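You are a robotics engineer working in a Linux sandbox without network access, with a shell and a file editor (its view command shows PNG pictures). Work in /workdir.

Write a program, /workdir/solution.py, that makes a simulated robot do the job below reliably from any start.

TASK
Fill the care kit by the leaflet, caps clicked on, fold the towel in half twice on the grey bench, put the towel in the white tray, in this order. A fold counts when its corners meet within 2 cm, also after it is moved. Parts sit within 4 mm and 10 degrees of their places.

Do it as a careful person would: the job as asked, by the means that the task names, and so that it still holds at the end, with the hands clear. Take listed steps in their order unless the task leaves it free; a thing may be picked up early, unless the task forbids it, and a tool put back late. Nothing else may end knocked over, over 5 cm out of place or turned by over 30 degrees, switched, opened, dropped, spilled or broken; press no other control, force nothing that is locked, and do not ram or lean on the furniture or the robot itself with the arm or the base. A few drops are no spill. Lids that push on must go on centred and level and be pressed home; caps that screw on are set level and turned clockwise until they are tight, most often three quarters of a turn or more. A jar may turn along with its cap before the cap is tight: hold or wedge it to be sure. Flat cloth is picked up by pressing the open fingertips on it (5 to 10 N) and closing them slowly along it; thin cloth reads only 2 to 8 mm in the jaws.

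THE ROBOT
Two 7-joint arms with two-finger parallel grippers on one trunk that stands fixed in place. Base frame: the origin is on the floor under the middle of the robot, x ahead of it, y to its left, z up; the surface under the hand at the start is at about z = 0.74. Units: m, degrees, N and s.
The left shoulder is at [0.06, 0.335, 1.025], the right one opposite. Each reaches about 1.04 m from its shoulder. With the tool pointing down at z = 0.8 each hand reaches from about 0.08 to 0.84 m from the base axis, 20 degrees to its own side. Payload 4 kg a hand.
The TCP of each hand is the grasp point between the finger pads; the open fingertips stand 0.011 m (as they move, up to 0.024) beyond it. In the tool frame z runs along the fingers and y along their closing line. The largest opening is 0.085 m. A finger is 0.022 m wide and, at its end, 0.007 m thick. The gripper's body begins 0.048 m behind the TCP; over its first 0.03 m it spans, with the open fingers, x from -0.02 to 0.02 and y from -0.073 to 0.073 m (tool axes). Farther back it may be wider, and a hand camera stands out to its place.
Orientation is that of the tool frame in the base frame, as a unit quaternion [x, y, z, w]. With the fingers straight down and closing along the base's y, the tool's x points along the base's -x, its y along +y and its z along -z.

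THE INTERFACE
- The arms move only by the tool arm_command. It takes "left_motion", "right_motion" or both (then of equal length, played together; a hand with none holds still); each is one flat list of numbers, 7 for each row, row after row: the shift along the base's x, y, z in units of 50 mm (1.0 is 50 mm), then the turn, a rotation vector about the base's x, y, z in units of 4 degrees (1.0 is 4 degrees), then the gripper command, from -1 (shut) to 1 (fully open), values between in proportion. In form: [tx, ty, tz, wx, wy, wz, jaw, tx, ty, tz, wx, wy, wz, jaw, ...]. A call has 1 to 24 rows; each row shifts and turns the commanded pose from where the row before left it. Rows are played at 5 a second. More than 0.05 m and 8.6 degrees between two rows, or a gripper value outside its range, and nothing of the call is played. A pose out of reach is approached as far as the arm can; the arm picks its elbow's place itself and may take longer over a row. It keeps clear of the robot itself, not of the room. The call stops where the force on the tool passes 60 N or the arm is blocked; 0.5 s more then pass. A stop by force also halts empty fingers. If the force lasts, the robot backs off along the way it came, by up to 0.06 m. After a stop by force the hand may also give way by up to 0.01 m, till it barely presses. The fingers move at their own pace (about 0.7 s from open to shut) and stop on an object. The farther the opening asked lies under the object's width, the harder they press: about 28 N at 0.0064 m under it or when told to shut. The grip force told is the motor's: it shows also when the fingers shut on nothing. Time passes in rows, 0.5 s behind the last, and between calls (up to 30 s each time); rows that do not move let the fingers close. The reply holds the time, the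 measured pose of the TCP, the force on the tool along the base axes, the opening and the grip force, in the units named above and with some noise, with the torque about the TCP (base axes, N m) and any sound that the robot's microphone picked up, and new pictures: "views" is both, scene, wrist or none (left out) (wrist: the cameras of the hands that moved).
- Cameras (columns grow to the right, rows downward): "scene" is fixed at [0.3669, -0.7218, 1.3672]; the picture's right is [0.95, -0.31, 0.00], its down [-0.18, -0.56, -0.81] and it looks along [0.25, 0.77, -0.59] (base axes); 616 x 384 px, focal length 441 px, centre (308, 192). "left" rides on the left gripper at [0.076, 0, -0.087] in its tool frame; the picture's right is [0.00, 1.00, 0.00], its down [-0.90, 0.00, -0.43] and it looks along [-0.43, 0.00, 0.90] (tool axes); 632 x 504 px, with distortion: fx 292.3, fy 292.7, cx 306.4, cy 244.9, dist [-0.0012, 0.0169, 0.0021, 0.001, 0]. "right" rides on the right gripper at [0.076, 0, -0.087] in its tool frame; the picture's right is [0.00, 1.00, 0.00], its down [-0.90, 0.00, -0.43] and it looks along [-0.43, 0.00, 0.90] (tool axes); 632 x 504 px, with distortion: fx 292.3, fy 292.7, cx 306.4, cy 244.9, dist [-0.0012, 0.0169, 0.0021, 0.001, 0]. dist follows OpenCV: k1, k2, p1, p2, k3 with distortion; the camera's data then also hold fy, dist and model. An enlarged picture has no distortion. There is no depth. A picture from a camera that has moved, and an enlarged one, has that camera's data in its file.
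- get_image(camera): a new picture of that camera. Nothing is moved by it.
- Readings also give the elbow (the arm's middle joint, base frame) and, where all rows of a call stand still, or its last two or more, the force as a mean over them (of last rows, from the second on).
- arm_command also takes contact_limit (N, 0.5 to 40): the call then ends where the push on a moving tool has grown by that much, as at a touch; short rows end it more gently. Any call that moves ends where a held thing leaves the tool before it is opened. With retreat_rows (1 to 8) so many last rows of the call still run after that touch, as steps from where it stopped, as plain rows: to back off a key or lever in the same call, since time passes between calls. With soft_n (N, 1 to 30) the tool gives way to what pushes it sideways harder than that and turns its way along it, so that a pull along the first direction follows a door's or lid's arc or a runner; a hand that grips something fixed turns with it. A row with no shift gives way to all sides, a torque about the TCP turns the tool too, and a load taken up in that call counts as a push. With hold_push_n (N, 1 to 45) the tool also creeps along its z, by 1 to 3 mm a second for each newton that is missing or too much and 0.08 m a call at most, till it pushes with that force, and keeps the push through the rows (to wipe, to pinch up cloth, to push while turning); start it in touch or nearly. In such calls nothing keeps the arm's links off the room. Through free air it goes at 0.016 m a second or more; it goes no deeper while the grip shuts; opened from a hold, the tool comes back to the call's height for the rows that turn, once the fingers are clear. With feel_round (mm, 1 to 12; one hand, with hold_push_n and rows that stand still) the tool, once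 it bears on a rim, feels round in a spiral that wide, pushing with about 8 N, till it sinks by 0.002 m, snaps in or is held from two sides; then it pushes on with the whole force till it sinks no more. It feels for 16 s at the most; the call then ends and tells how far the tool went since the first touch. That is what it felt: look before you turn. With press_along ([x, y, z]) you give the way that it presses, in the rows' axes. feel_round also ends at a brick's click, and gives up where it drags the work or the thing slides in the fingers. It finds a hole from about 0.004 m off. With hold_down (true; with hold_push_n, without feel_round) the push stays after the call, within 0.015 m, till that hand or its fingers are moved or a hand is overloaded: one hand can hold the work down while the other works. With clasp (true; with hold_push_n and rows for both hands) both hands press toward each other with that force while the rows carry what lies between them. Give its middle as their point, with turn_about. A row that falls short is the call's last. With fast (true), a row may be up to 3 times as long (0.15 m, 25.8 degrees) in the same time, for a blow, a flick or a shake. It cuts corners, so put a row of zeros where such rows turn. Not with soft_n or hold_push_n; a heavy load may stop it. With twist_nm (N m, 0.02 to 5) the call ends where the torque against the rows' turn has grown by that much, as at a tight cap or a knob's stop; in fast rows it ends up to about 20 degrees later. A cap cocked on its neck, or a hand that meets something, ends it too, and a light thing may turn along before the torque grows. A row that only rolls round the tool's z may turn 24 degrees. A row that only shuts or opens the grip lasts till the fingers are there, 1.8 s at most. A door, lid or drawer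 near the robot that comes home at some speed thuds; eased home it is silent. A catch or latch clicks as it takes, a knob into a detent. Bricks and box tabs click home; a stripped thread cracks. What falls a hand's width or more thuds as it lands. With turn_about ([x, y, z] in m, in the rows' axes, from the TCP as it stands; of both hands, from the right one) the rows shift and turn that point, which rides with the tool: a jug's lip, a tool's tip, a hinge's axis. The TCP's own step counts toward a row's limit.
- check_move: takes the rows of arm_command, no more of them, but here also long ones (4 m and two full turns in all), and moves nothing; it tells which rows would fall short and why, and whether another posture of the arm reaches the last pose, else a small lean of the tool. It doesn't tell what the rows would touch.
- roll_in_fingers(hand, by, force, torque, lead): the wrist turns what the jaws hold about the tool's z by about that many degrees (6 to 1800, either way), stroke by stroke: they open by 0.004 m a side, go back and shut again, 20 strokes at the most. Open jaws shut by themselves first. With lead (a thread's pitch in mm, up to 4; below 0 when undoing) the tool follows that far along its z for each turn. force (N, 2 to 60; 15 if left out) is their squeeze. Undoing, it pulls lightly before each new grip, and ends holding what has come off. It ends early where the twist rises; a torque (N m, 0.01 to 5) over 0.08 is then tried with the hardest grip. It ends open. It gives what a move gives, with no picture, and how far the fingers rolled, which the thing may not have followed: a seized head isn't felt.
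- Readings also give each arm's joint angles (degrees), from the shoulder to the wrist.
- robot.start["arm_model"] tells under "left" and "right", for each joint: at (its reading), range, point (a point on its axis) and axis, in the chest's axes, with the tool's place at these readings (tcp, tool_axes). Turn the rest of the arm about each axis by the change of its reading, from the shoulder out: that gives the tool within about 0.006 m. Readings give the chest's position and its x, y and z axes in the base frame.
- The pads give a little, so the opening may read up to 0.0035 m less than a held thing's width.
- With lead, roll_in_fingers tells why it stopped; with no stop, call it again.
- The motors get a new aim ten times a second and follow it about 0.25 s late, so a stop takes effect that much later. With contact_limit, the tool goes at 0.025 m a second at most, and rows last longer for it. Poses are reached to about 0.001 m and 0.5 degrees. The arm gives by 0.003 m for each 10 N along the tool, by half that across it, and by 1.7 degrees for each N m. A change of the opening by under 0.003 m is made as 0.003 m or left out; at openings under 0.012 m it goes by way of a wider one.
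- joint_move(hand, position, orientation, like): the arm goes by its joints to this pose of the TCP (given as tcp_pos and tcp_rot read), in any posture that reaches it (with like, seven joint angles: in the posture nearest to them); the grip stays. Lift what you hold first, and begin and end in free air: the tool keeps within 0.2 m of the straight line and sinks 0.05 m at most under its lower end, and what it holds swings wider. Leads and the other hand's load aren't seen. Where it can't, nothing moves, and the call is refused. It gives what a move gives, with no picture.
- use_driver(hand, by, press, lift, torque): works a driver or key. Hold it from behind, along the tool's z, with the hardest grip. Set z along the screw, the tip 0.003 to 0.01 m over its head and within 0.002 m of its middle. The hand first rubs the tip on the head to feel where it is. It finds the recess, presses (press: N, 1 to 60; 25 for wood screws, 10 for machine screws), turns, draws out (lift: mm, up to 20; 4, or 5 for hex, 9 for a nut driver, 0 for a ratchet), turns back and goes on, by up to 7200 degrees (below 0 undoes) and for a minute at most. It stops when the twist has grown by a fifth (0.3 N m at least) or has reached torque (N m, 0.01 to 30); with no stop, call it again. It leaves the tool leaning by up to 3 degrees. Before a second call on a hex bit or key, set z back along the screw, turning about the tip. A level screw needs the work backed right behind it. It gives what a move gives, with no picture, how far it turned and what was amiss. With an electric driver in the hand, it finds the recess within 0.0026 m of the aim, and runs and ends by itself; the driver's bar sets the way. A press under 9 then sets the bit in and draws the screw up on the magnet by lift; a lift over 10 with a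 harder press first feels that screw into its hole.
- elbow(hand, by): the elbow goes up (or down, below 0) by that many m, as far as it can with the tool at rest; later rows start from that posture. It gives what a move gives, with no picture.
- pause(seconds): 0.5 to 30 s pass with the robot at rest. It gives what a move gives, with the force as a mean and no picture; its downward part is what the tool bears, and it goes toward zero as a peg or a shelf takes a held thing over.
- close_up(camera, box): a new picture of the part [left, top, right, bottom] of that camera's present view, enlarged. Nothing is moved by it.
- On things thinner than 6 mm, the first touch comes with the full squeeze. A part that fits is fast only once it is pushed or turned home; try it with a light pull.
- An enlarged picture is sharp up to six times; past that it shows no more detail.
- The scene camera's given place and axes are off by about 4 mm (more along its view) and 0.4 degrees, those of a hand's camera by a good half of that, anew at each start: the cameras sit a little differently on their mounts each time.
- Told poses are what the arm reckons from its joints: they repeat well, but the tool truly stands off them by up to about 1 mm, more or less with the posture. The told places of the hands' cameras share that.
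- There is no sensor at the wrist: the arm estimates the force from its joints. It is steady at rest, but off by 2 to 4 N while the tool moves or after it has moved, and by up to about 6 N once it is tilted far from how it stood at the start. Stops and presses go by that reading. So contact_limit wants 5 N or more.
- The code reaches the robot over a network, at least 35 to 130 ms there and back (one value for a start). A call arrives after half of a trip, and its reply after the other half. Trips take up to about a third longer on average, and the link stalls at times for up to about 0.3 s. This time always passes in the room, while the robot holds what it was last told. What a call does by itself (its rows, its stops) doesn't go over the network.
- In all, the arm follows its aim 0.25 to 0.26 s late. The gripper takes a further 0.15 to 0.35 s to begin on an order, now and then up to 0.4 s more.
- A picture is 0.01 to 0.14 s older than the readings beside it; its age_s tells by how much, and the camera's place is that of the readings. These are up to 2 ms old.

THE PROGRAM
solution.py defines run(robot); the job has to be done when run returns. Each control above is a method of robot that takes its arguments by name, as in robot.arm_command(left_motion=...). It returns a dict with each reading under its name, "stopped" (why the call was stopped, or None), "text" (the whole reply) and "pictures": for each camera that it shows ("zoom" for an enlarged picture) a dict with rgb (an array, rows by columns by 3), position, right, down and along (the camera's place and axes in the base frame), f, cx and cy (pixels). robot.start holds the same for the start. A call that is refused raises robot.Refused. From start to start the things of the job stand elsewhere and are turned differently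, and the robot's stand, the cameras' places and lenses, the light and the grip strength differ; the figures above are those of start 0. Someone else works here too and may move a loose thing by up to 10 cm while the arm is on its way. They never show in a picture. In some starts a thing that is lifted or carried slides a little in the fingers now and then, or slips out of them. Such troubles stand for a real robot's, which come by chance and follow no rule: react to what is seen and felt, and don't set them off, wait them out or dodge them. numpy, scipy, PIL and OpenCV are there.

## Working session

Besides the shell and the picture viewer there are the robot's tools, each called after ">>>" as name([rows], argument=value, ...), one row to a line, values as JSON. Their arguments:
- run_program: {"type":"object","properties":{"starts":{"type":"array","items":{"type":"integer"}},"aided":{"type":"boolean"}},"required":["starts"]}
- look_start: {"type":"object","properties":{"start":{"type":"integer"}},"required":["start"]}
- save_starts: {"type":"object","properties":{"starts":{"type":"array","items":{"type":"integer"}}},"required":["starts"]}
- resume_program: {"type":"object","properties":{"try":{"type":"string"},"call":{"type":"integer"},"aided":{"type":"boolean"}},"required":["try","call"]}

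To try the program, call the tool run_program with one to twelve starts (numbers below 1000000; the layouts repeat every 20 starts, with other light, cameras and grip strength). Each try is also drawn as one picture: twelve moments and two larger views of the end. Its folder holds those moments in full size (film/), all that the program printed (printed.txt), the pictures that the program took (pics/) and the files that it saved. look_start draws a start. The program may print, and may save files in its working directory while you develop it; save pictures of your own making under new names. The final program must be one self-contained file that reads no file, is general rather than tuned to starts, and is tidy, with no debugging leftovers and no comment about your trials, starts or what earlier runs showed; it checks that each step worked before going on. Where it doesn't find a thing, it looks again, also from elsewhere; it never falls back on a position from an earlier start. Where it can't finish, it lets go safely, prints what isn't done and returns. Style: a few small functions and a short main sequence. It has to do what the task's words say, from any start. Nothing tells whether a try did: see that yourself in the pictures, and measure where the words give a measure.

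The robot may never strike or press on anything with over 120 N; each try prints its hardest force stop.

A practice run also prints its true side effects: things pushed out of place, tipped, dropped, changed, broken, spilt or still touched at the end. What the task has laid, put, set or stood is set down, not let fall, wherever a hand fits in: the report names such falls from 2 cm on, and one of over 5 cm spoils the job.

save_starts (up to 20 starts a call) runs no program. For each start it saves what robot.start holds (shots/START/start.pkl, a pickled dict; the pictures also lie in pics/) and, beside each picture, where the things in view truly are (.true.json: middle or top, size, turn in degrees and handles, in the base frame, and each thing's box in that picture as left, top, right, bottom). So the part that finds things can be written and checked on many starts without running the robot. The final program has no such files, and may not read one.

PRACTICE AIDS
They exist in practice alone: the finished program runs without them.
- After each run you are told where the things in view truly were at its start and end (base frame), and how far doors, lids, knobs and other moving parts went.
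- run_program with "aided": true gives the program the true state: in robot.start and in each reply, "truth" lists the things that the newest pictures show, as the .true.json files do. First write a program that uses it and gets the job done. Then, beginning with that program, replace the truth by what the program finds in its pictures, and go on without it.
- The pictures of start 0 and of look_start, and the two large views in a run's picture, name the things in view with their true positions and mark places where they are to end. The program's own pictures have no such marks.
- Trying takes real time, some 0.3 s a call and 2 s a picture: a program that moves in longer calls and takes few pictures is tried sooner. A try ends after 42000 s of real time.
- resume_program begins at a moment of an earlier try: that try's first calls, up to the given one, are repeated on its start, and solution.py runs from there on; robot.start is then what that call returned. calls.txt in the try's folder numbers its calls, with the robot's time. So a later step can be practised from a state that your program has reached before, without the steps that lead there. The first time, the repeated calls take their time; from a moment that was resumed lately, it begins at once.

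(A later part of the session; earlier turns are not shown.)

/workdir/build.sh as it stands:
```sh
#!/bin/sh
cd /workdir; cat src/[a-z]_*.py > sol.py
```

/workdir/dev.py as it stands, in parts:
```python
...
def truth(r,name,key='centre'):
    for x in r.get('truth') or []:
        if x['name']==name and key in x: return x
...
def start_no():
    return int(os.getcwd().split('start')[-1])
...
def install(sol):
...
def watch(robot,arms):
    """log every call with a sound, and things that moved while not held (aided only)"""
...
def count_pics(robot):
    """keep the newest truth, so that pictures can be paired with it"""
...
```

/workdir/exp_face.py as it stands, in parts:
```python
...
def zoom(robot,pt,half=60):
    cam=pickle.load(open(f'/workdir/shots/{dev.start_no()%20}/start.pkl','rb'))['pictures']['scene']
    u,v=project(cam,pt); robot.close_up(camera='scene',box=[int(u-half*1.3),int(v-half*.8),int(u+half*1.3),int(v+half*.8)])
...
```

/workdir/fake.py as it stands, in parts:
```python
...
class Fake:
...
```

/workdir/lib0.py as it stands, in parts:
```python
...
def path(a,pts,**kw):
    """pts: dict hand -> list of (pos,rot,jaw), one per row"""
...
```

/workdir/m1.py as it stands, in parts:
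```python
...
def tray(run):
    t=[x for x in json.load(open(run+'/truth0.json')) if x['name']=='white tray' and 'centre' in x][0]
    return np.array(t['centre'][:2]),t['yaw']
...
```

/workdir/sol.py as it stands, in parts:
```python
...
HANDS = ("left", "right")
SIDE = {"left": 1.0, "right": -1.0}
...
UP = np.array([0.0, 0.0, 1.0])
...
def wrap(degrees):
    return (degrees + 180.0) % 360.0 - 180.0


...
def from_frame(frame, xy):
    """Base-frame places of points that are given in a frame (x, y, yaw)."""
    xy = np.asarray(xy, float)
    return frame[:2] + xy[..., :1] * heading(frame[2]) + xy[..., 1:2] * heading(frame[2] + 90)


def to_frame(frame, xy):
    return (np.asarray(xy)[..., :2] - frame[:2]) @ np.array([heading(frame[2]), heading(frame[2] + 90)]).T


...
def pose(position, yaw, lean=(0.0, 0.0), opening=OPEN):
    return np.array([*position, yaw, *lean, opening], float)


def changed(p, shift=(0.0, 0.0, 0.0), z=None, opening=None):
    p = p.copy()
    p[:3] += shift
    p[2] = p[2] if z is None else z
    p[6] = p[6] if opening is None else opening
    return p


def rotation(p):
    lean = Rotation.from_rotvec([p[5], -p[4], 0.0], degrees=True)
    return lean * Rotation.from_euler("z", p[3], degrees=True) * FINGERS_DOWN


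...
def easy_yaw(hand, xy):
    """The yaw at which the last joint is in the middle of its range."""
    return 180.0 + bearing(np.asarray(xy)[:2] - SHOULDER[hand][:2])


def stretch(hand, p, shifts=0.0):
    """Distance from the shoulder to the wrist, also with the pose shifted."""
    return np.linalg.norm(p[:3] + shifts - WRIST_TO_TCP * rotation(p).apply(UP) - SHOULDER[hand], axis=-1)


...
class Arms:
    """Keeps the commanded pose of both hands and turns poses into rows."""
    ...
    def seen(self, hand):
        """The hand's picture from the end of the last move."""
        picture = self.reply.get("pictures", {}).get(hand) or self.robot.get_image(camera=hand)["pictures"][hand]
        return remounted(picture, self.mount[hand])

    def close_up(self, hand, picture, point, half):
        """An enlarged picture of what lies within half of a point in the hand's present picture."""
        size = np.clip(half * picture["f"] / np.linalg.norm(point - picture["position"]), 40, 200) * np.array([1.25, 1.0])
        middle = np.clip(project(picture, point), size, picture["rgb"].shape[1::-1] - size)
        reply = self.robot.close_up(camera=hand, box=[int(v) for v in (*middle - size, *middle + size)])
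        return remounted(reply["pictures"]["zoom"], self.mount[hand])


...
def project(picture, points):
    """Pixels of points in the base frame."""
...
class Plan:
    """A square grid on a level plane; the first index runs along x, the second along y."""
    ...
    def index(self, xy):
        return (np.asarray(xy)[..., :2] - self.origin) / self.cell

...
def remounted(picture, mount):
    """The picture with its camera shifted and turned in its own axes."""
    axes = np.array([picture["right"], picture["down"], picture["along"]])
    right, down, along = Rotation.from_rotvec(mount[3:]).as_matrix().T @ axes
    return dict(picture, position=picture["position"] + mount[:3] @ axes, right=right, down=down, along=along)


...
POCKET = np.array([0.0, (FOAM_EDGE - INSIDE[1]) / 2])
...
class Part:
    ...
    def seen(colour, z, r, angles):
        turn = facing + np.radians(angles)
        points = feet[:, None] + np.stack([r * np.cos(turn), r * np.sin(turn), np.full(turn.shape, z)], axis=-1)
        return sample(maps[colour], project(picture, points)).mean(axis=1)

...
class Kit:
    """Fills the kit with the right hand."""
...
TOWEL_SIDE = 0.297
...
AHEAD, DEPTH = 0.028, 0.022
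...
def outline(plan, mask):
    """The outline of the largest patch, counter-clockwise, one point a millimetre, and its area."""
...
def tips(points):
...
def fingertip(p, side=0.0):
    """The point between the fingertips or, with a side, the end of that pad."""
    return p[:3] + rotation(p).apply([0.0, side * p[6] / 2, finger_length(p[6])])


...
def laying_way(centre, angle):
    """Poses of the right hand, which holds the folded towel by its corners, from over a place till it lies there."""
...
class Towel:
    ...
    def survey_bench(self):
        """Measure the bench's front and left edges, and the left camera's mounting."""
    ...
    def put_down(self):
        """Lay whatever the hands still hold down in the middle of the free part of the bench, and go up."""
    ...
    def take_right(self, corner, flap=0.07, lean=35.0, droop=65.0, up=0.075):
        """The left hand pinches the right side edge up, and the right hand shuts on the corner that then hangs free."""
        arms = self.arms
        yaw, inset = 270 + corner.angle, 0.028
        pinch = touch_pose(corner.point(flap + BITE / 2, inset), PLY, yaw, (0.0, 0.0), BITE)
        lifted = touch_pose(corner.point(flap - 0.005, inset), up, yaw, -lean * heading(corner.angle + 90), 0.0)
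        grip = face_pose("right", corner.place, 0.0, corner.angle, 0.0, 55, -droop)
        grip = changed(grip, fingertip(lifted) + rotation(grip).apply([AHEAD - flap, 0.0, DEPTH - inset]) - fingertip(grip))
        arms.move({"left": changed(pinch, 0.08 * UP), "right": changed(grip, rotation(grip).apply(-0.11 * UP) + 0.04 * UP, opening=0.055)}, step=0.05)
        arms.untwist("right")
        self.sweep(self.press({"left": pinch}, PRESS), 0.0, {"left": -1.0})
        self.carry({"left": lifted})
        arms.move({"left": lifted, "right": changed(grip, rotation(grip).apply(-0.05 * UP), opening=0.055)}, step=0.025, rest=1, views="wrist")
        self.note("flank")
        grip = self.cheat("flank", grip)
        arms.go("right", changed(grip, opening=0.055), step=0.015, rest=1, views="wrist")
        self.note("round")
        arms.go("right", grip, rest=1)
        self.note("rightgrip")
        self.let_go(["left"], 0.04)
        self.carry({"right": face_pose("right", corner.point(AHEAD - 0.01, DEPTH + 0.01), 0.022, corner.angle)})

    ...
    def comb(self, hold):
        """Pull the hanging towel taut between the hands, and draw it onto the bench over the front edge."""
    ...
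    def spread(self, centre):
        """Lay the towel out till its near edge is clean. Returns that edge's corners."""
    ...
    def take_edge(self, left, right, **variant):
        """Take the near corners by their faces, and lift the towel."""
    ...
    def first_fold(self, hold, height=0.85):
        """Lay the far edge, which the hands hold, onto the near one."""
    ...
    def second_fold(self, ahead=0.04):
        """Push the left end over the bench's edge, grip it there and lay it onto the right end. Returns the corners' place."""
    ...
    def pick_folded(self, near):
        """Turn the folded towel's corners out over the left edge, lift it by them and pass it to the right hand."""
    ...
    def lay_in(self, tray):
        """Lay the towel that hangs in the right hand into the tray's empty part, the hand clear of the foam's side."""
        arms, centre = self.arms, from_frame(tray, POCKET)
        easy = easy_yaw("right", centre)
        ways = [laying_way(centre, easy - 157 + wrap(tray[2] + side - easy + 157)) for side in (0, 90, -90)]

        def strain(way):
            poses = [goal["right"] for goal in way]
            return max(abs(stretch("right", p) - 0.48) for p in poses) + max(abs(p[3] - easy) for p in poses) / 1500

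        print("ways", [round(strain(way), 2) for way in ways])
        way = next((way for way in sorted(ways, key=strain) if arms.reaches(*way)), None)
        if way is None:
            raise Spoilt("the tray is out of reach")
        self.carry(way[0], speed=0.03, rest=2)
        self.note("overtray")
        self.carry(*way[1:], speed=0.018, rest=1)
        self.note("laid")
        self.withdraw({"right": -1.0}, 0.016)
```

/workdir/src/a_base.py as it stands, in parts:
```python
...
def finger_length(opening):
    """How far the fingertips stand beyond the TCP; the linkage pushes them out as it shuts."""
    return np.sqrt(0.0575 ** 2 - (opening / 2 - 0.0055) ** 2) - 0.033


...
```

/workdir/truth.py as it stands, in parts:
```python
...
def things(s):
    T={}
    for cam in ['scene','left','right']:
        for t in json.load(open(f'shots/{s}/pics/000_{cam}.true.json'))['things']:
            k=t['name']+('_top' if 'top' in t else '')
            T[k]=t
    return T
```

```bash
cd /workdir && cat dev.py && cat exp_towel7.py && cat smoke_towel.py && cat fake.py && cat truth.py
```

```text
import time, json, glob, os, sys, numpy as np, cv2
T0=time.time()
LOG=open('log.txt','a') if 'runs/' in os.getcwd() else sys.stdout
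def log(*a):
    print(*a,file=LOG,flush=True)
def truth(r,name,key='centre'):
    for x in r.get('truth') or []:
        if x['name']==name and key in x: return x
def note(self,tag):
    r=self.arms.reply; t=truth(r,'towel')
    log(f"{tag:10s} t{r['t']:.1f} real{time.time()-T0:.0f} stop={str(r['stopped'])[:40]}",*[f"|{h[0]} {np.round(r[h+'_tcp_pos'],3).tolist()} F{r[h+'_force']} w{r[h+'_gripper_width']*1000:.1f}" for h in('left','right')])
    if t: log('     ',(np.array(t['own_corners'])*1000-[0,0,740]).round().astype(int).tolist(),t['lies_open'],t['top_z'])
def loadpic(f):
    d=json.load(open(f[:-4]+'.json')); d={k:(np.array(v) if isinstance(v,list) else v) for k,v in d.items()}
    d['rgb']=cv2.imread(f)[:,:,::-1].copy(); return d
def start_no():
    return int(os.getcwd().split('start')[-1])
BENCH={0:(.748,-.236),1:(.648,-.286),2:(.698,-.336),3:(.748,-.336),4:(.698,-.286),5:(.598,-.336),6:(.748,-.186),7:(.798,-.386),8:(.598,-.336),9:(.748,-.236),10:(.598,-.386),11:(.598,-.386),12:(.598,-.336),13:(.698,-.336),14:(.698,-.286),15:(.648,-.336),16:(.748,-.336),17:(.748,-.236),18:(.648,-.186),19:(.648,-.286)}
def install(sol):
    sol.print=log
    if hasattr(sol,'Towel'): sol.Towel.note=note
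    if hasattr(sol,'Kit'): sol.Kit.note=kitnote
    play=sol.Arms.play
    def p(self,paths,**o):
        why=play(self,paths,**o)
        if why and 'as was asked' not in why:
            log('!!',why,{h:np.round(v[-1],3).tolist() for h,v in paths.items()}); (lambda *a: None)('!!',[l for l in self.reply['text'].split('\n') if not any(k in l for k in('chest','torque','elbow:','grip','tcp_rot'))])
        return why
    sol.Arms.play=p
def watch(robot,arms):
    """log every call with a sound, and things that moved while not held (aided only)"""
    TR={t['name']:t for t in robot.start.get('truth') or [] if 'centre' in t}; HELD={}
    cmd=robot.arm_command; JL=open('joints.jsonl','a')
    def arm_command(**k):
        r=cmd(**k)
        JL.write(json.dumps({'t':r['t'],'stop':r['stopped'],'opt':{a:b for a,b in k.items() if 'motion' not in a},'rows':max(len(v) for a,v in k.items() if 'motion' in a)//7,**{h:{'p':r[h+'_tcp_pos'],'q':r[h+'_tcp_rot'],'j':r[h+'_joint angles'],'e':r[h+'_elbow'],'f':r[h+'_force'],'w':r[h+'_gripper_width']} for h in('left','right') if h+'_motion' in k},'text':r['text'].split('\n')[:2]})+'\n'); JL.flush()
        snd=[l for l in r['text'].split('\n') if 'heard' in l]
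        if snd: log('   ',snd,r['t'])
        for t in r.get('truth') or []:
            if 'centre' not in t or t['name']=='towel': continue
            old=TR.get(t['name']); TR[t['name']]=t; n=t['name']
            rel=np.subtract(t['centre'],r['right_tcp_pos'])
            if np.linalg.norm(rel[:2])<0.012 and r['right_grip_force']>8: TR[n]=None
            elif old and np.linalg.norm(np.subtract(old['centre'],t['centre']))>0.003: log('  MOVED',n,old['centre'],t['centre'],old['yaw'],t['yaw'],t['tilt'],'t',r['t'],'tcp',r['right_tcp_pos'])
        return r
    robot.arm_command=arm_command

def kitnote(self,part,shift):
    import kd,sol
    r=self.arms.reply; a=truth(r,kd.NAMES[part.name])
    if not a: return
    if part.onto: b=np.array(truth(r,kd.NAMES[part.onto])['centre'][:2])
    else: return log('  true tilt',a['tilt'])
    R=sol.rotation(self.arms.pose['right']).inv()
    log('  aimerr',(R.apply(sol.at_height(shift[:2]-(b-a['centre'][:2]),0.))*1000).round(1)[:2].tolist(),a['tilt'])

PICS={}
def count_pics(robot):
    """keep the newest truth, so that pictures can be paired with it"""
    for name in('arm_command','get_image','close_up'):
        def wrap(f):
            def g(**k):
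                r=f(**k)
                if r.get('pictures'): PICS.update(r['pictures']); PICS['truth']=truth(r,'towel') or PICS.get('truth')
                return r
            return g
        setattr(robot,name,wrap(getattr(robot,name)))
def snap(arms,tag,hand,corner,out):
    import pickle
    n=len(glob.glob('snap_*.pkl'))
    pickle.dump(dict(tag=tag,hand=hand,corner=corner,out=out,wide=PICS[hand],zoom=PICS['zoom'],truth=truth(arms.reply,'towel')),open(f'snap_{n:02d}.pkl','wb'))
import sys; sys.path.insert(0,'/workdir')
import sol, dev, json
from sol import *
dev.install(sol)
def cheat(self,near):
    t=dev.truth(self.arms.reply,'towel')
    if not t: return near
    c=np.array(t['own_corners']); c=c[np.argsort(c[:,2])[:2]] if np.sort(c[:,2])[2]>0.76 else c[np.argsort(c[:,0])[:2]]; c=c[np.argsort(-c[:,1])]
    dev.log('   near err',[((near[h]-c[k,:2])*1000).round().tolist() for k,h in enumerate(HANDS)])
    return {h:c[k,:2] for k,h in enumerate(HANDS)}
Towel.cheat=cheat
def shot(tw,hand,corner,out,tag):
    arms=tw.arms; pic=dev.PICS[hand]
    u,v=project(pic,at_height(corner-out*0.015,BENCH_Z+0.005)); u=np.clip(u,100,532); v=np.clip(v,80,424)
    arms.picture(hand,[u-100,v-80,u+100,v+80]); dev.snap(arms,tag,hand,corner,out)
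def run(robot):
    arms=Arms(robot); s=dev.start_no(); dev.watch(robot,arms); dev.count_pics(robot)
    bx,by=dev.BENCH[s%20]; no=STARTS.index(s) if s in STARTS else 0
    tw=Towel(arms,bx-0.396,by+0.6425); centre=dev.truth(robot.start,'towel')['centre'][:2]
    try:
        v=dict(inward=[0.025,0.035][no%2],gap=[0.038,0.044,0.034][no%3],lean=35.0)
        Faces.roll,Faces.tilt=[(80,55),(60,45)][no//2%2]
        dev.log('CYCLE',v,Faces.roll,Faces.tilt)
        near=tw.spread_and_fold(centre,**v)
        for h in HANDS: shot(tw,h,near[h],unit([-1,SIDE[h]]),'f1')
        P=tw.second_fold(40,[2.0,1.5][no//6])
        shot(tw,'left',P,unit([-1,-1]),'f2')
        c=quad(tw.look(P+[0.07,0.07])[0]); tw.note('FOLD2'); dev.log('quad',(c*1000).round().tolist())
    except Spoilt as e: dev.log('SPOILT',e); tw.put_down()
    except Failed as e: dev.log('FAILED',e); return
    except robot.Refused as e: dev.log('REFUSED',e); return
STARTS=[0,1,2,3,5,7,8,10,12,13,17,19]
import sys; sys.path.insert(0,'/workdir'); import os
import numpy as np, fake, sol, dev, exp_towel7 as ex
from sol import *
for n in (10,7,18,6):
    os.makedirs(f'/tmp/fake_start{n}',exist_ok=True); os.chdir(f'/tmp/fake_start{n}')
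    f=fake.Fake(n); dev.LOG=open('log.txt','w')
    def mask_look(self,centre,room=0.,real=Towel.look):
        real(self,centre,room); st=self.__dict__.setdefault('k',0); self.k+=1
        w,h=(0.295,0.295) if st<1 else (0.15,0.3) if st<3 else (0.15,0.15) if st<6 else (0.295,0.295)
        plan=Plan(centre,0.35,0.001,0.74); d=np.abs(plan.points[...,:2]-centre); self.m=(plan,((d[...,0]<w/2)&(d[...,1]<h/2)).astype(float))
        return outline(*self.m)
    if n==10:
        Towel.look=mask_look; ex.shot=lambda *a:None; Towel.cheat=lambda s,n:n
        def near(self,h,p,i,r):
            t=tips(outline(*self.m)[0])[0]; t.place=p; t.inward=i; return t
        Towel.tip_near=near
        play=Arms.play
        def p(self,paths,**o):
            if o.get('contact_limit'): paths={h:v[:3] for h,v in paths.items()}
            for h,v in paths.items():
                for q in v:
                    L=stretch(h,q)
                    if L<0.255 or L>0.722: worst.append((h,q.round(2).tolist(),round(L,3)))
            return play(self,paths,**o)
        Arms.play=p
    worst=[]
    ex.run(f)
    __import__("builtins").print(n,f.n,round(f.r['t']),len(worst),worst[::max(len(worst)//5,1)])
"""Kinematic stand-in for smoke tests: python3 fake.py START"""
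import sys,os,pickle,json,runpy,numpy as np,copy
from scipy.spatial.transform import Rotation as R
class Fake:
    class Refused(Exception): pass
    def __init__(s,n):
        s.start=pickle.load(open(f'/workdir/shots/{n}/start.pkl','rb'))
        s.start['truth']=[t for c in('scene','left','right') for t in json.load(open(f'/workdir/shots/{n}/pics/000_{c}.true.json'))['things']]
        s.r={k:v for k,v in s.start.items() if k!='arm_model'}; s.r['stopped']=None; s.n=0
    def arm_command(s,**k):
        r=dict(s.r); s.n+=1
        for h in('left','right'):
            if h+'_motion' not in k: continue
            rows=np.array(k[h+'_motion']).reshape(-1,7); assert 1<=len(rows)<=24
            lim=3 if k.get('fast') else 1
            p=np.array(r[h+'_tcp_pos']); q=R.from_quat(r[h+'_tcp_rot'])
            for w in rows:
                assert np.linalg.norm(w[:3])<=lim*1.0001 and np.linalg.norm(w[3:6])*4<=lim*8.6 and abs(w[6])<=1,w
                p=p+w[:3]*.05; q=R.from_rotvec(w[3:6]*4,degrees=True)*q
            r[h+'_tcp_pos']=p.round(4).tolist(); r[h+'_tcp_rot']=q.as_quat().tolist(); r[h+'_gripper_width']=max((w[6]+1)/2*.085,.0016)
        r['t']+=len(rows)*.2+.5; s.r=r; return r
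    def check_move(s,**k):
        for h in('left','right'):
            if h+'_motion' in k: assert len(k[h+'_motion'])<=24*7
        return {'text':'every row is in reach'}
    def joint_move(s,hand,position,orientation,like):
        s.r=dict(s.r); s.r[hand+'_tcp_pos']=position; s.r[hand+'_tcp_rot']=orientation; return s.r
    def pause(s,seconds): return s.r
    def elbow(s,**k): return s.r
    def get_image(s,camera): return {'pictures':{camera:s.start['pictures'][camera]},'truth':s.start['truth'],'text':''}
    def close_up(s,camera,box): return {'pictures':{'zoom':s.start['pictures'][camera]},'truth':s.start['truth'],'text':''}
if __name__=='__main__':
    n=int(sys.argv[1]); os.makedirs(f'/tmp/fake_start{n}',exist_ok=True); os.chdir(f'/tmp/fake_start{n}')
    f=Fake(n); runpy.run_path('/workdir/solution.py')['run'](f); print('calls',f.n,'t',f.r['t'])
import json, pickle, numpy as np
def things(s):
    T={}
    for cam in ['scene','left','right']:
        for t in json.load(open(f'shots/{s}/pics/000_{cam}.true.json'))['things']:
            k=t['name']+('_top' if 'top' in t else '')
            T[k]=t
    return T
```

```bash
cd /workdir && ./build.sh && cat > t11.py <<'EOF'
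import numpy as np, sol, dev
from sol import *
from truth import things
for s in range(20):
    T=things(s); tr=T['white tray']; lf=T['care kit leaflet']
    bx,by=dev.BENCH[s]
    print(s,'front',round(bx-.396,3),'left',round(by+.6425,3),'tray',tr['centre'][:2],tr['yaw'],'leaf',lf['centre'],lf['yaw'],lf['size'], [k for k in T if k not in('white tray','care kit leaflet','towel') and T[k].get('size',[0])[0]>0.08])
print(T['white tray']); print(T.keys())
EOF
python3 t11.py
```

```text
0 front 0.352 left 0.406 tray [0.571, -0.221] 165.0 leaf [0.873, -0.117, 0.873] -89.0 [0.42, 0.193, 0.265] ['grey bench_top', 'white tray_top']
1 front 0.252 left 0.356 tray [0.536, -0.372] 1.0 leaf [0.771, -0.203, 0.873] -91.0 [0.42, 0.193, 0.265] ['grey bench_top', 'white tray_top']
2 front 0.302 left 0.306 tray [0.555, -0.325] 172.0 leaf [0.823, -0.236, 0.873] -90.0 [0.42, 0.193, 0.265] ['grey bench_top', 'white tray_top']Traceback (most recent call last):
  File "/workdir/t11.py", line 5, in <module>
    T=things(s); tr=T['white tray']; lf=T['care kit leaflet']
                                        ~^^^^^^^^^^^^^^^^^^^^
KeyError: 'care kit leaflet'
```

```bash
cd /workdir && sed -i "s/lf=T\['care kit leaflet'\]/lf=T.get('care kit leaflet',dict(centre=None,yaw=None,size=None))/" t11.py && python3 t11.py
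```

```text
0 front 0.352 left 0.406 tray [0.571, -0.221] 165.0 leaf [0.873, -0.117, 0.873] -89.0 [0.42, 0.193, 0.265] ['grey bench_top', 'white tray_top']
1 front 0.252 left 0.356 tray [0.536, -0.372] 1.0 leaf [0.771, -0.203, 0.873] -91.0 [0.42, 0.193, 0.265] ['grey bench_top', 'white tray_top']
2 front 0.302 left 0.306 tray [0.555, -0.325] 172.0 leaf [0.823, -0.236, 0.873] -90.0 [0.42, 0.193, 0.265] ['grey bench_top', 'white tray_top']
3 front 0.352 left 0.306 tray [0.532, -0.418] -14.0 leaf None None None ['white tray_top']
4 front 0.302 left 0.356 tray [0.471, -0.333] -21.0 leaf None None None ['grey bench_top', 'white tray_top']
5 front 0.202 left 0.306 tray [0.418, -0.404] 83.0 leaf [0.724, -0.221, 0.873] -96.0 [0.42, 0.193, 0.265] ['grey bench_top', 'white tray_top']
6 front 0.352 left 0.456 tray [0.565, -0.218] -14.0 leaf None None None ['grey bench_top', 'white tray_top']
7 front 0.402 left 0.256 tray [0.628, -0.425] 75.0 leaf None None None ['grey bench_top', 'white tray_top']
8 front 0.202 left 0.306 tray [0.346, -0.428] -10.0 leaf [0.722, -0.206, 0.873] -85.0 [0.42, 0.193, 0.265] ['grey bench_top', 'white tray_top']
9 front 0.352 left 0.406 tray [0.533, -0.183] -176.0 leaf [0.868, -0.1, 0.873] -90.0 [0.42, 0.193, 0.265] ['grey bench_top', 'white tray_top']
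10 front 0.202 left 0.256 tray [0.36, -0.478] 17.0 leaf [0.721, -0.254, 0.873] -98.0 [0.42, 0.193, 0.265] ['grey bench_top', 'white tray_top']
11 front 0.202 left 0.256 tray [0.417, -0.382] 165.0 leaf [0.726, -0.322, 0.873] -86.0 [0.42, 0.193, 0.265] ['grey bench_top', 'white tray_top']
12 front 0.202 left 0.306 tray [0.419, -0.351] -99.0 leaf [0.721, -0.206, 0.873] -85.0 [0.42, 0.193, 0.265] ['grey bench_top', 'white tray_top']
13 front 0.302 left 0.306 tray [0.503, -0.4] -90.0 leaf None None None ['grey bench_top', 'white tray_top']
14 front 0.302 left 0.356 tray [0.515, -0.288] 178.0 leaf None None None ['grey bench_top', 'white tray_top']
15 front 0.252 left 0.306 tray [0.511, -0.341] -175.0 leaf [0.773, -0.239, 0.873] -85.0 [0.42, 0.193, 0.265] ['grey bench_top', 'white tray_top']
16 front 0.352 left 0.306 tray [0.538, -0.286] -148.0 leaf None None None ['grey bench_top', 'white tray_top']
17 front 0.352 left 0.406 tray [0.55, -0.323] 31.0 leaf None None None ['grey bench_top', 'white tray_top']
18 front 0.252 left 0.456 tray [0.531, -0.253] -8.0 leaf [0.773, -0.064, 0.873] -88.0 [0.42, 0.193, 0.265] ['grey bench_top', 'white tray_top']
19 front 0.252 left 0.356 tray [0.488, -0.366] -21.0 leaf None None None ['grey bench_top', 'white tray_top']
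{'name': 'white tray', 'centre': [0.488, -0.366, 0.751], 'size': [0.2, 0.31, 0.022], 'yaw': -21.0, 'tilt': 0, 'foot_top_z': [0.74, 0.762], 'box': [280, 104, 593, 337]}
dict_keys(['white tray', 'lens mist bottle', 'black dust blower', 'anti-fog dropper', 'seal grease pot', 'purple lens brush', 'yellow swab tube', 'blue mist cap', 'green dropper cap', 'orange grease lid', 'purple brush cap', 'towel', 'grey bench_top', 'white tray_top', 'teal t-shirt'])
```

View /workdir/start0/pics/000_scene.png

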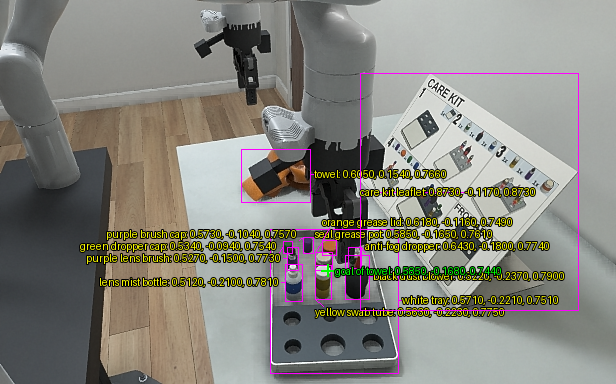

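```bash
cd /workdir && cat > t11.py <<'EOF'
import numpy as np, sol, dev
from sol import *
from truth import things
def hand_points(p):
    R=rotation(p); pts=[]
    for z,r in((-0.05,0.04),(-0.09,0.05),(-0.14,0.05),(-0.2,0.05),(-0.26,0.05),(-0.31,0.06)):
        pts+=[(r*np.cos(a),r*np.sin(a),z) for a in np.arange(0,6.28,0.5)]
    pts+=[(0.1,y,z) for y in(-0.045,0.045) for z in(-0.08,-0.12)]+[(x,y,-0.05) for x in(-.02,.02) for y in(-.06,.06)]
    return p[:3]+R.apply(pts)
for s in range(20):
    T=things(s); tr=T['white tray']; bx,by=dev.BENCH[s]
    lf=T.get('care kit leaflet',dict(centre=[bx+0.125,by+0.115],yaw=-90))
    # tray frame: find by the swab tube
    best=None
    for yaw in (tr['yaw'],tr['yaw']+180):
        f=np.r_[tr['centre'][:2],yaw]; q=to_frame(f,T['blue mist cap']['centre'])
        if q[1]<0: tray=f
    centre=from_frame(tray,POCKET); easy=easy_yaw('right',centre)
    out=[]
    for side in (0,90,-90):
        a=easy-157+wrap(tray[2]+side-easy+157)
        way=[g['right'] for g in laying_way(centre,a)]
        L=[stretch('right',p) for p in way]
        pts=np.vstack([hand_points(p) for p in way])
        q=to_frame(np.r_[lf['centre'][:2],lf['yaw']+90],pts)
        gap=(-0.0965+(pts[:,2]-0.74)*0.193/0.265-q[:,0])*0.81
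        gap=np.where((np.abs(q[:,1])<0.23)&(pts[:,2]<1.02),gap,1).min()
        strain=max(abs(l-0.48) for l in L)+max(abs(p[3]-easy) for p in way)/1500
        out.append((round(strain,2),f"a{a:5.0f} L{min(L):.2f}-{max(L):.2f} yaw{min(p[3] for p in way)-easy:4.0f}..{max(p[3] for p in way)-easy:4.0f} gap{gap*1000:5.0f} xmin{pts[:,0].min():.2f}"))
    print(s,centre.round(2),' | '.join(f"{a:.2f} {b}" for a,b in sorted(out)[:2]))
EOF
python3 t11.py
```

```text
0 [ 0.59 -0.17] 0.25 a -105 L0.34-0.45 yaw-168..-123 gap  246 xmin0.30 | 0.33 a  165 L0.47-0.71 yaw 102.. 147 gap   99 xmin0.32
1 [ 0.54 -0.43] 0.29 a  -89 L0.27-0.57 yaw-123.. -78 gap  207 xmin0.24 | 0.32 a    1 L0.55-0.78 yaw -33..  12 gap  123 xmin0.43
2 [ 0.56 -0.27] 0.30 a  -98 L0.28-0.48 yaw-150..-105 gap  226 xmin0.27 | 0.30 a  172 L0.36-0.67 yaw 120.. 165 gap   80 xmin0.28
3 [ 0.52 -0.47] 0.26 a  -14 L0.51-0.71 yaw -42..   3 gap  239 xmin0.34 | 0.30 a -104 L0.27-0.53 yaw-132.. -87 gap  310 xmin0.21
4 [ 0.45 -0.38] 0.21 a   69 L0.60-0.64 yaw  31..  76 gap  136 xmin0.42 | 0.23 a  -21 L0.37-0.67 yaw -59.. -14 gap  211 xmin0.25
5 [ 0.47 -0.41] 0.26 a   -7 L0.46-0.71 yaw -42..   3 gap   51 xmin0.33 | 0.27 a   83 L0.57-0.68 yaw  48..  93 gap   24 xmin0.40
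6 [ 0.55 -0.27] 0.28 a  -14 L0.42-0.71 yaw -66.. -21 gap  174 xmin0.38 | 0.30 a   76 L0.71-0.73 yaw  24..  69 gap   94 xmin0.47
7 [ 0.68 -0.44] 0.35 a  165 L0.44-0.71 yaw 130.. 175 gap   59 xmin0.42 | 0.46 a   75 L0.79-0.89 yaw  40..  85 gap   29 xmin0.63
8 [ 0.34 -0.48] 0.16 a  -10 L0.43-0.62 yaw -27..  18 gap  242 xmin0.18 | 0.17 a   80 L0.44-0.58 yaw  63.. 108 gap  184 xmin0.27
9 [ 0.53 -0.13] 0.28 a  -86 L0.30-0.46 yaw-155..-110 gap  263 xmin0.22 | 0.32 a   94 L0.71-0.75 yaw  25..  70 gap   89 xmin0.40
10 [ 0.38 -0.53] 0.21 a   17 L0.57-0.66 yaw   4..  49 gap  190 xmin0.31 | 0.22 a  107 L0.37-0.60 yaw  94.. 139 gap   87 xmin0.25
11 [ 0.43 -0.33] 0.19 a   75 L0.58-0.62 yaw  29..  74 gap   73 xmin0.38 | 0.32 a  165 L0.27-0.55 yaw 119.. 164 gap   88 xmin0.17
12 [ 0.36 -0.34] 0.18 a   -9 L0.33-0.60 yaw -53..  -8 gap  166 xmin0.21 | 0.32 a  171 L0.27-0.47 yaw 127.. 172 gap  155 xmin0.09
13 [ 0.45 -0.4 ] 0.24 a    0 L0.47-0.69 yaw -35..  10 gap  168 xmin0.33 | 0.40 a  180 L0.20-0.48 yaw 145.. 190 gap  189 xmin0.16
14 [ 0.52 -0.23] 0.26 a  178 L0.33-0.63 yaw 120.. 165 gap  129 xmin0.23 | 0.29 a   88 L0.67-0.71 yaw  30..  75 gap   67 xmin0.43
15 [ 0.51 -0.29] 0.29 a   95 L0.61-0.71 yaw  44..  89 gap   36 xmin0.41 | 0.33 a  185 L0.27-0.57 yaw 134.. 179 gap  104 xmin0.21
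16 [ 0.51 -0.24] 0.28 a  -58 L0.27-0.58 yaw-115.. -70 gap  231 xmin0.27 | 0.31 a  122 L0.55-0.71 yaw  65.. 110 gap  110 xmin0.36
17 [ 0.58 -0.37] 0.27 a  -59 L0.30-0.68 yaw-100.. -55 gap  294 xmin0.28 | 0.32 a  121 L0.54-0.71 yaw  80.. 125 gap   61 xmin0.43
18 [ 0.52 -0.31] 0.27 a   -8 L0.44-0.71 yaw -56.. -11 gap  123 xmin0.37 | 0.29 a   82 L0.66-0.71 yaw  34..  79 gap   45 xmin0.46
19 [ 0.47 -0.42] 0.24 a   69 L0.61-0.67 yaw  35..  80 gap  117 xmin0.44 | 0.25 a  -21 L0.40-0.70 yaw -55.. -10 gap  183 xmin0.27
```

```bash
cd /workdir && cat > exp_towel8.py <<'EOF'
import sys; sys.path.insert(0,'/workdir')
import sol, dev, json, pickle, glob
from sol import *
dev.install(sol)
CFG={}
def corners(self):
    t=dev.truth(self.arms.reply,'towel') or dev.PICS.get('truth')
    return np.array(t['own_corners'])
def nearest(self,p):
    c=corners(self); return c[np.linalg.norm(c-p,axis=1).argmin()]
def in_tool(p,c): return rotation(p).inv().apply(c-fingertip(p))
def cheat(self,what,value):
    arms=self.arms; c=corners(self)
    if what=='flank':
        want=fingertip(value)+rotation(value).apply([-AHEAD,0,-DEPTH]); k=nearest(self,want)
        dev.log('   flank err tool',(rotation(value).inv().apply(k-want)*1000).round().tolist(),'base',((k-want)*1000).round().tolist(),'from pinch',((k-fingertip(arms.pose['left']))*1000).round().tolist())
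        return changed(value,k-want) if CFG['cheat'] and np.linalg.norm(k-want)<0.04 else value
    if what.endswith(' off'):
        h=what.split()[0]; p=arms.pose[h]; q=in_tool(p,nearest(self,fingertip(p)))
        off=np.array([np.hypot(q[0],q[1])-AHEAD,-q[2]-DEPTH])
        dev.log('   ',what,(q*1000).round().tolist(),(off*1000).round().tolist())
        return np.clip(off,-0.02,0.03)
    if what=='near':
        held=[np.linalg.norm(c-fingertip(arms.pose[h]),axis=1).argmin() for h in HANDS]
        if not hasattr(self,'low'): self.low=[k for k in range(4) if k not in held][:2]
        b=c[self.low]; b=b[np.argsort(-b[:,1])]
        dev.log('   near err',[((value[h]-b[k,:2])*1000).round().tolist() for k,h in enumerate(HANDS)])
        return {h:b[k,:2] for k,h in enumerate(HANDS)}
    if what=='stack':
        b=c[np.argsort(c[:,1])[:2]]; m=b[:,:2].mean(axis=0)
        dev.log('   stack err',((value-m)*1000).round().tolist())
        return m
    return value
Towel.cheat=cheat
# tag: (hand whose fingertips are of interest, hand cameras to enlarge)
SHOTS={'flank':('left',['right','left']),'round':('right',['right']),'rightgrip':('right',[]),'under':('left',['left']),'gripped':('left',['left']),
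       'held':('right',['left','right']),'landed':('right',['left','right']),'over':('left',['left']),'offered':('left',['right','left']),'both':('left',['right']),
       'overtray':('right',[]),'laid':('right',[]),'off':(None,[]),'find':(None,[]),'arc':(None,[]),'arc2':(None,[]),'drawn':('right',[]),'passed':('right',[])}
def note(self,tag):
    dev.note(self,tag)
    if tag not in SHOTS: return
    arms=self.arms; who,cams=SHOTS[tag]; pics=dict(arms.reply.get('pictures') or {}); zoom={}
    point=fingertip(arms.pose[who]) if who else corners(self).mean(axis=0)
    if who or tag=='off':
        zoom['scene']=arms.close_up('scene',arms.robot.start['pictures']['scene'],point-0.02*UP,0.16 if who else 0.2)
    for h in cams:
        if h in pics:
            k=nearest(self,fingertip(arms.pose[h]) if tag not in('flank','offered') else point-0.05*UP)
            zoom[h]=arms.close_up(h,arms.seen(h),k,0.055)
    if tag in('arc','arc2','find','off'):
        for h in pics:
            c=corners(self); c=c[c[:,2]<0.775]
            if not len(c): continue
            ref=fingertip(arms.pose[h])
            if tag=='arc2': k=c[c[:,1].argmin()]
            elif tag=='arc': k=c[(c[:,1]*SIDE[h]).argmax()]
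            else: k=c[np.linalg.norm(project(arms.seen(h),c)-[316,150],axis=1).argmin()] if tag=='find' else c[np.linalg.norm(c-ref,axis=1).argmin()]
            zoom[h]=arms.close_up(h,arms.seen(h),k,0.05)
    n=len(glob.glob('snap_*.pkl'))
    pickle.dump(dict(tag=tag,t=arms.reply['t'],wide={h:remounted(p,arms.mount[h]) for h,p in pics.items()},zoom=zoom,corners=corners(self),pose={h:p.copy() for h,p in arms.pose.items()}),open(f'snap_{n:02d}_{tag}.pkl','wb'))
Towel.note=note
def run(robot):
    arms=Arms(robot); s=dev.start_no(); dev.watch(robot,arms); dev.count_pics(robot); arms.mount['scene']=np.zeros(6)
    bx,by=dev.BENCH[s%20]; no=STARTS.index(s) if s in STARTS else 0
    kit=Kit(arms); tw=Towel(arms)
    try:
        if KIT:
            sol.print=lambda *a:None; kit.fill(); sol.print=dev.log
        dev.log('KIT done',arms.reply['t'])
        tw.survey_bench(); t0=arms.reply['t']
        dev.log('bench err',round((tw.front-bx+0.396)*1000,1),round((tw.left-by-0.6425)*1000,1),t0)
        centre=np.array([tw.front+0.25,tw.left-0.25])
        for cycle in range(2):
            v=dict(flap=[0.06,0.075,0.09][(no+cycle)%3],lean=[35.,20.][no//3%2]); v['up']=v['flap']+0.005; CFG['cheat']=no//6==0 or cycle
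            dev.log('CYCLE',v,CFG); tw.__dict__.pop('low',None)
            try:
                hold=tw.take_edge(*tw.spread(centre),**v)
                tw.comb(hold); tw.first_fold(hold,[0.85,0.7][no%2])
                near=tw.second_fold()
                tw.pick_folded(near)
                tw.lay_in(kit.tray)
                break
            except Spoilt as e:
                dev.log('SPOILT',e); tw.put_down(); centre=tw.spot
                if arms.reply['t']-t0>150: break
        tw.note('END')
    except Failed as e: dev.log('FAILED',e)
    except robot.Refused as e: dev.log('REFUSED',e)
KIT=True
STARTS=[40,41,42,43,45,67,48,50,72,53,57,58]
EOF
cat > smoke_towel.py <<'EOF'
import sys; sys.path.insert(0,'/workdir'); import os, importlib, builtins
import numpy as np, fake, sol, dev
ex=importlib.import_module(sys.argv[1])
from sol import *
from truth import things
play=Arms.play; worst=[]
def p(self,paths,**o):
    if o.get('contact_limit'): paths={h:v[:3] for h,v in paths.items()}
    for h,v in paths.items():
        for q in v:
            L=stretch(h,q)
            if L<0.255 or L>0.722: worst.append((TAG[0],h,round(L,3)))
    return play(self,paths,**o)
Arms.play=p; TAG=['']
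real_look=Towel.look
def mask_look(self,centre,room=0.):
    real_look(self,centre,room); st=self.__dict__.setdefault('k',0); self.k+=1
    w,h=(0.2,0.25) if st<1 else (0.295,0.295) if st<2 else (0.15,0.3)
    plan=Plan(centre,0.35,0.001,0.74); d=np.abs(plan.points[...,:2]-centre); self.m=(plan,((d[...,0]<w/2)&(d[...,1]<h/2)).astype(float))
    return outline(*self.m)
def near(self,pic,p,i,r):
    t=tips(outline(*self.m)[0])[0]; t.place=p; t.inward=i; return t
Towel.look=mask_look; Towel.tip_near=near
real_note=Towel.note
def nt(self,tag):
    TAG[0]=tag
    if os.getcwd().endswith('start0'): real_note(self,tag)
Towel.note=nt
real_cheat=Towel.cheat
Towel.cheat=lambda s,w,v:(real_cheat(s,w,v),v)[1]
def bench(self):
    bx,by=dev.BENCH[dev.start_no()%20]; self.front,self.left=bx-0.396,by+0.6425
    self.spot=np.array([np.clip(0.36,self.front+0.035,self.front+0.085)+TOWEL_SIDE/2,self.left-0.17])
Towel.survey_bench=bench
def fill(self): self.tray=TRAY
Kit.fill=fill
for n in map(int,sys.argv[2:]):
    os.chdir('/workdir'); T=things(n); tr=T['white tray']
    for yaw in (tr['yaw'],tr['yaw']+180):
        f=np.r_[tr['centre'][:2],yaw]
        if to_frame(f,T['blue mist cap']['centre'])[1]<0: TRAY=f
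    os.makedirs(f'/tmp/fake_start{n}',exist_ok=True); os.chdir(f'/tmp/fake_start{n}')
    f=fake.Fake(n); dev.LOG=open('log.txt','w'); worst.clear()
    ex.run(f)
    w={}
    for tag,h,L in worst: w.setdefault((tag,h),[]).append(L)
    builtins.print(n,f.n,round(f.r['t']),{k:(min(v),max(v)) for k,v in w.items()})
EOF
python3 smoke_towel.py exp_towel8 0 10 7 18 6 5 2>&1 | tail -30; tail -5 /tmp/fake_start0/log.txt
```

```text
Traceback (most recent call last):
  File "/workdir/smoke_towel.py", line 44, in <module>
    ex.run(f)
    ~~~~~~^^^
  File "/workdir/exp_towel8.py", line 77, in run
    hold=tw.take_edge(*tw.spread(centre),**v)
  File "/workdir/sol.py", line 1386, in take_edge
    self.take_right(self.find(Corner("right", goal.place + right.place - left.place, right.angle), 0.09), **variant)
                    ~~~~~~~~~^^^^^^^^^^^^^^^^^^^^^^^^^^^^^^^^^^^^^^^^^^^^^^^^^^^^^^^^^^^^^^^^^^^^^^^^^^^
  File "/workdir/sol.py", line 1164, in find
    self.note("find")
    ~~~~~~~~~^^^^^^^^
  File "/workdir/smoke_towel.py", line 27, in nt
    if os.getcwd().endswith('start0'): real_note(self,tag)
                                       ~~~~~~~~~^^^^^^^^^^
  File "/workdir/exp_towel8.py", line 54, in note
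    ref=fingertip(arms.pose[h])
                  ~~~~~~~~~^^^
KeyError: 'scene'
[([389.0, 90.0], 90, 1.0), ([683.0, 90.0], 90, 1.0), ([683.0, 383.0], 90, 1.0), ([389.0, 383.0], 90, 1.0)]
slid       t44.7 real0 stop=None |l [0.462, 0.381, 0.832] F[0.0, 0.0, 0.0] w85.0 |r [0.48, -0.25, 1.02] F[0.0, 0.0, 0.0] w85.0
      [[695, 95, 2], [683, 203, 1], [529, 182, 1], [552, 93, 1]] 0.29 0.833
find       t46.6 real0 stop=None |l [0.422, 0.102, 0.892] F[0.0, 0.0, 0.0] w85.0 |r [0.48, -0.25, 1.02] F[0.0, 0.0, 0.0] w85.0
      [[695, 95, 2], [683, 203, 1], [529, 182, 1], [552, 93, 1]] 0.29 0.833
```

```bash
cd /workdir && sed -i "s/pics=dict(arms.reply.get('pictures') or {}); zoom={}/pics={h:p for h,p in (arms.reply.get('pictures') or {}).items() if h in HANDS}; zoom={}/" exp_towel8.py && python3 - <<'EOF'
s=open('smoke_towel.py').read()
s=s.replace("def p(self,paths,**o):\n","""def body(q):
    w=q[6]/2; pts=[]
    for z,x,y in((finger_length(q[6]),0.011,w+0.007),(0.0,0.011,w+0.009),(-0.02,0.014,w+0.02),(-0.035,0.018,w+0.03),(-0.05,0.02,max(w+0.03,0.05)),(-0.075,0.02,0.065),(-0.1,0.038,0.06)):
        pts+=[(a*x,b*y,z) for a in(-1,0,1) for b in(-1,1)]+([(a*x,0,z) for a in(-1,1)] if z<-0.04 else [(a*x,b*w,z) for a in(-1,1) for b in(-1,1)])
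    for z in np.arange(-0.12,-0.36,-0.03): pts+=[(0.046*np.cos(a),0.046*np.sin(a),z) for a in np.arange(0,6.28,0.6)]
    pts+=[(x,y,z) for x in(0.06,0.095) for y in(-0.025,0,0.025) for z in(-0.08,-0.12)]
    return q[:3]+rotation(q).apply(pts)
gaps={}; lows={}
def p(self,paths,**o):
    for k in range(len(next(iter(paths.values())))):
        a,b=[body(paths[h][k] if h in paths else self.pose[h]) for h in HANDS]
        d=np.linalg.norm(a[:,None]-b,axis=-1).min()
        if d<0.04 and not o.get('contact_limit'): gaps[TAG[0]]=min(gaps.get(TAG[0],1),round(d,3))
        bx,by=dev.BENCH[dev.start_no()%20]
        for h,c in(('l',a),('r',b)):
            c=c[(c[:,0]>bx-0.396)&(c[:,1]<by+0.6425)]
            if len(c) and c[:,2].min()<0.742: lows[TAG[0]+h]=min(lows.get(TAG[0]+h,1),round(c[:,2].min()-0.74,3))
""")
s=s.replace("worst.clear()","worst.clear(); gaps.clear(); lows.clear()")
s=s.replace("for k,v in w.items()})","for k,v in w.items()},'GAPS',gaps,'LOW',lows)")
s=s.replace("round(L,3)","round(float(L),3)").replace("round(d,3)","round(float(d),3)").replace("round(c[:,2].min()-0.74,3)","round(float(c[:,2].min())-0.74,3)")
open('smoke_towel.py','w').write(s)
EOF
python3 smoke_towel.py exp_towel8 0 10 7 18 6 5 2>&1 | tail -30; tail -5 /tmp/fake_start0/log.txt
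```

```text
0 96 204 {} GAPS {'flank': 0.028, 'round': 0.019, 'rightgrip': 0.019, 'offered': 0.011, 'both': 0.014} LOW {'look area 0.0496l': -0.007, 'look area 0.0496r': -0.007, 'shutl': -0.001, 'shutr': -0.001, 'look area 0.0864l': -0.003, 'findl': -0.006, 'FOLD2l': 0.0}
10 97 206 {} GAPS {'flank': 0.028, 'round': 0.019, 'rightgrip': 0.019, 'offered': 0.011, 'both': 0.014} LOW {'look area 0.0494l': -0.007, 'look area 0.0494r': -0.007, 'shutl': -0.001, 'shutr': -0.001, 'look area 0.0864l': -0.003, 'findl': -0.006, 'FOLD2l': 0.0}
7 98 209 {('laid', 'right'): (0.725, 0.725)} GAPS {'flank': 0.028, 'round': 0.019, 'rightgrip': 0.019, 'offered': 0.011, 'both': 0.014} LOW {'look area 0.0496l': -0.007, 'look area 0.0496r': -0.007, 'shutl': -0.001, 'shutr': -0.001, 'look area 0.0864l': -0.003, 'findl': -0.006, 'FOLD2l': 0.0}
18 97 205 {} GAPS {'flank': 0.028, 'round': 0.019, 'rightgrip': 0.019, 'offered': 0.011, 'both': 0.014} LOW {'look area 0.0494l': -0.008, 'look area 0.0494r': -0.007, 'shutl': -0.002, 'shutr': -0.002, 'look area 0.0864l': -0.003, 'findl': -0.006, 'FOLD2l': 0.0}
6 96 204 {} GAPS {'flank': 0.028, 'round': 0.019, 'rightgrip': 0.019, 'offered': 0.011, 'both': 0.014} LOW {'look area 0.0496l': -0.007, 'look area 0.0496r': -0.007, 'shutl': -0.001, 'shutr': -0.001, 'look area 0.0864l': -0.003, 'findl': -0.006, 'FOLD2l': 0.0}
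5 97 205 {} GAPS {'flank': 0.028, 'round': 0.019, 'rightgrip': 0.019, 'offered': 0.011, 'both': 0.014} LOW {'look area 0.0494l': -0.007, 'look area 0.0494r': -0.007, 'shutl': -0.001, 'shutr': -0.001, 'look area 0.0864l': -0.003, 'findl': -0.006, 'FOLD2l': 0.0}
      [[695, 95, 2], [683, 203, 1], [529, 182, 1], [552, 93, 1]] 0.29 0.833
off        t203.6 real1 stop=None |l [0.472, 0.312, 1.125] F[0.0, 0.0, 0.0] w30.0 |r [0.506, -0.091, 0.878] F[0.0, 0.0, 0.0] w18.0
      [[695, 95, 2], [683, 203, 1], [529, 182, 1], [552, 93, 1]] 0.29 0.833
END        t203.6 real1 stop=None |l [0.472, 0.312, 1.125] F[0.0, 0.0, 0.0] w30.0 |r [0.506, -0.091, 0.878] F[0.0, 0.0, 0.0] w18.0
      [[695, 95, 2], [683, 203, 1], [529, 182, 1], [552, 93, 1]] 0.29 0.833
```

```bash
cd /workdir && cp exp_towel8.py solution.py
```

```text
(no output)
```

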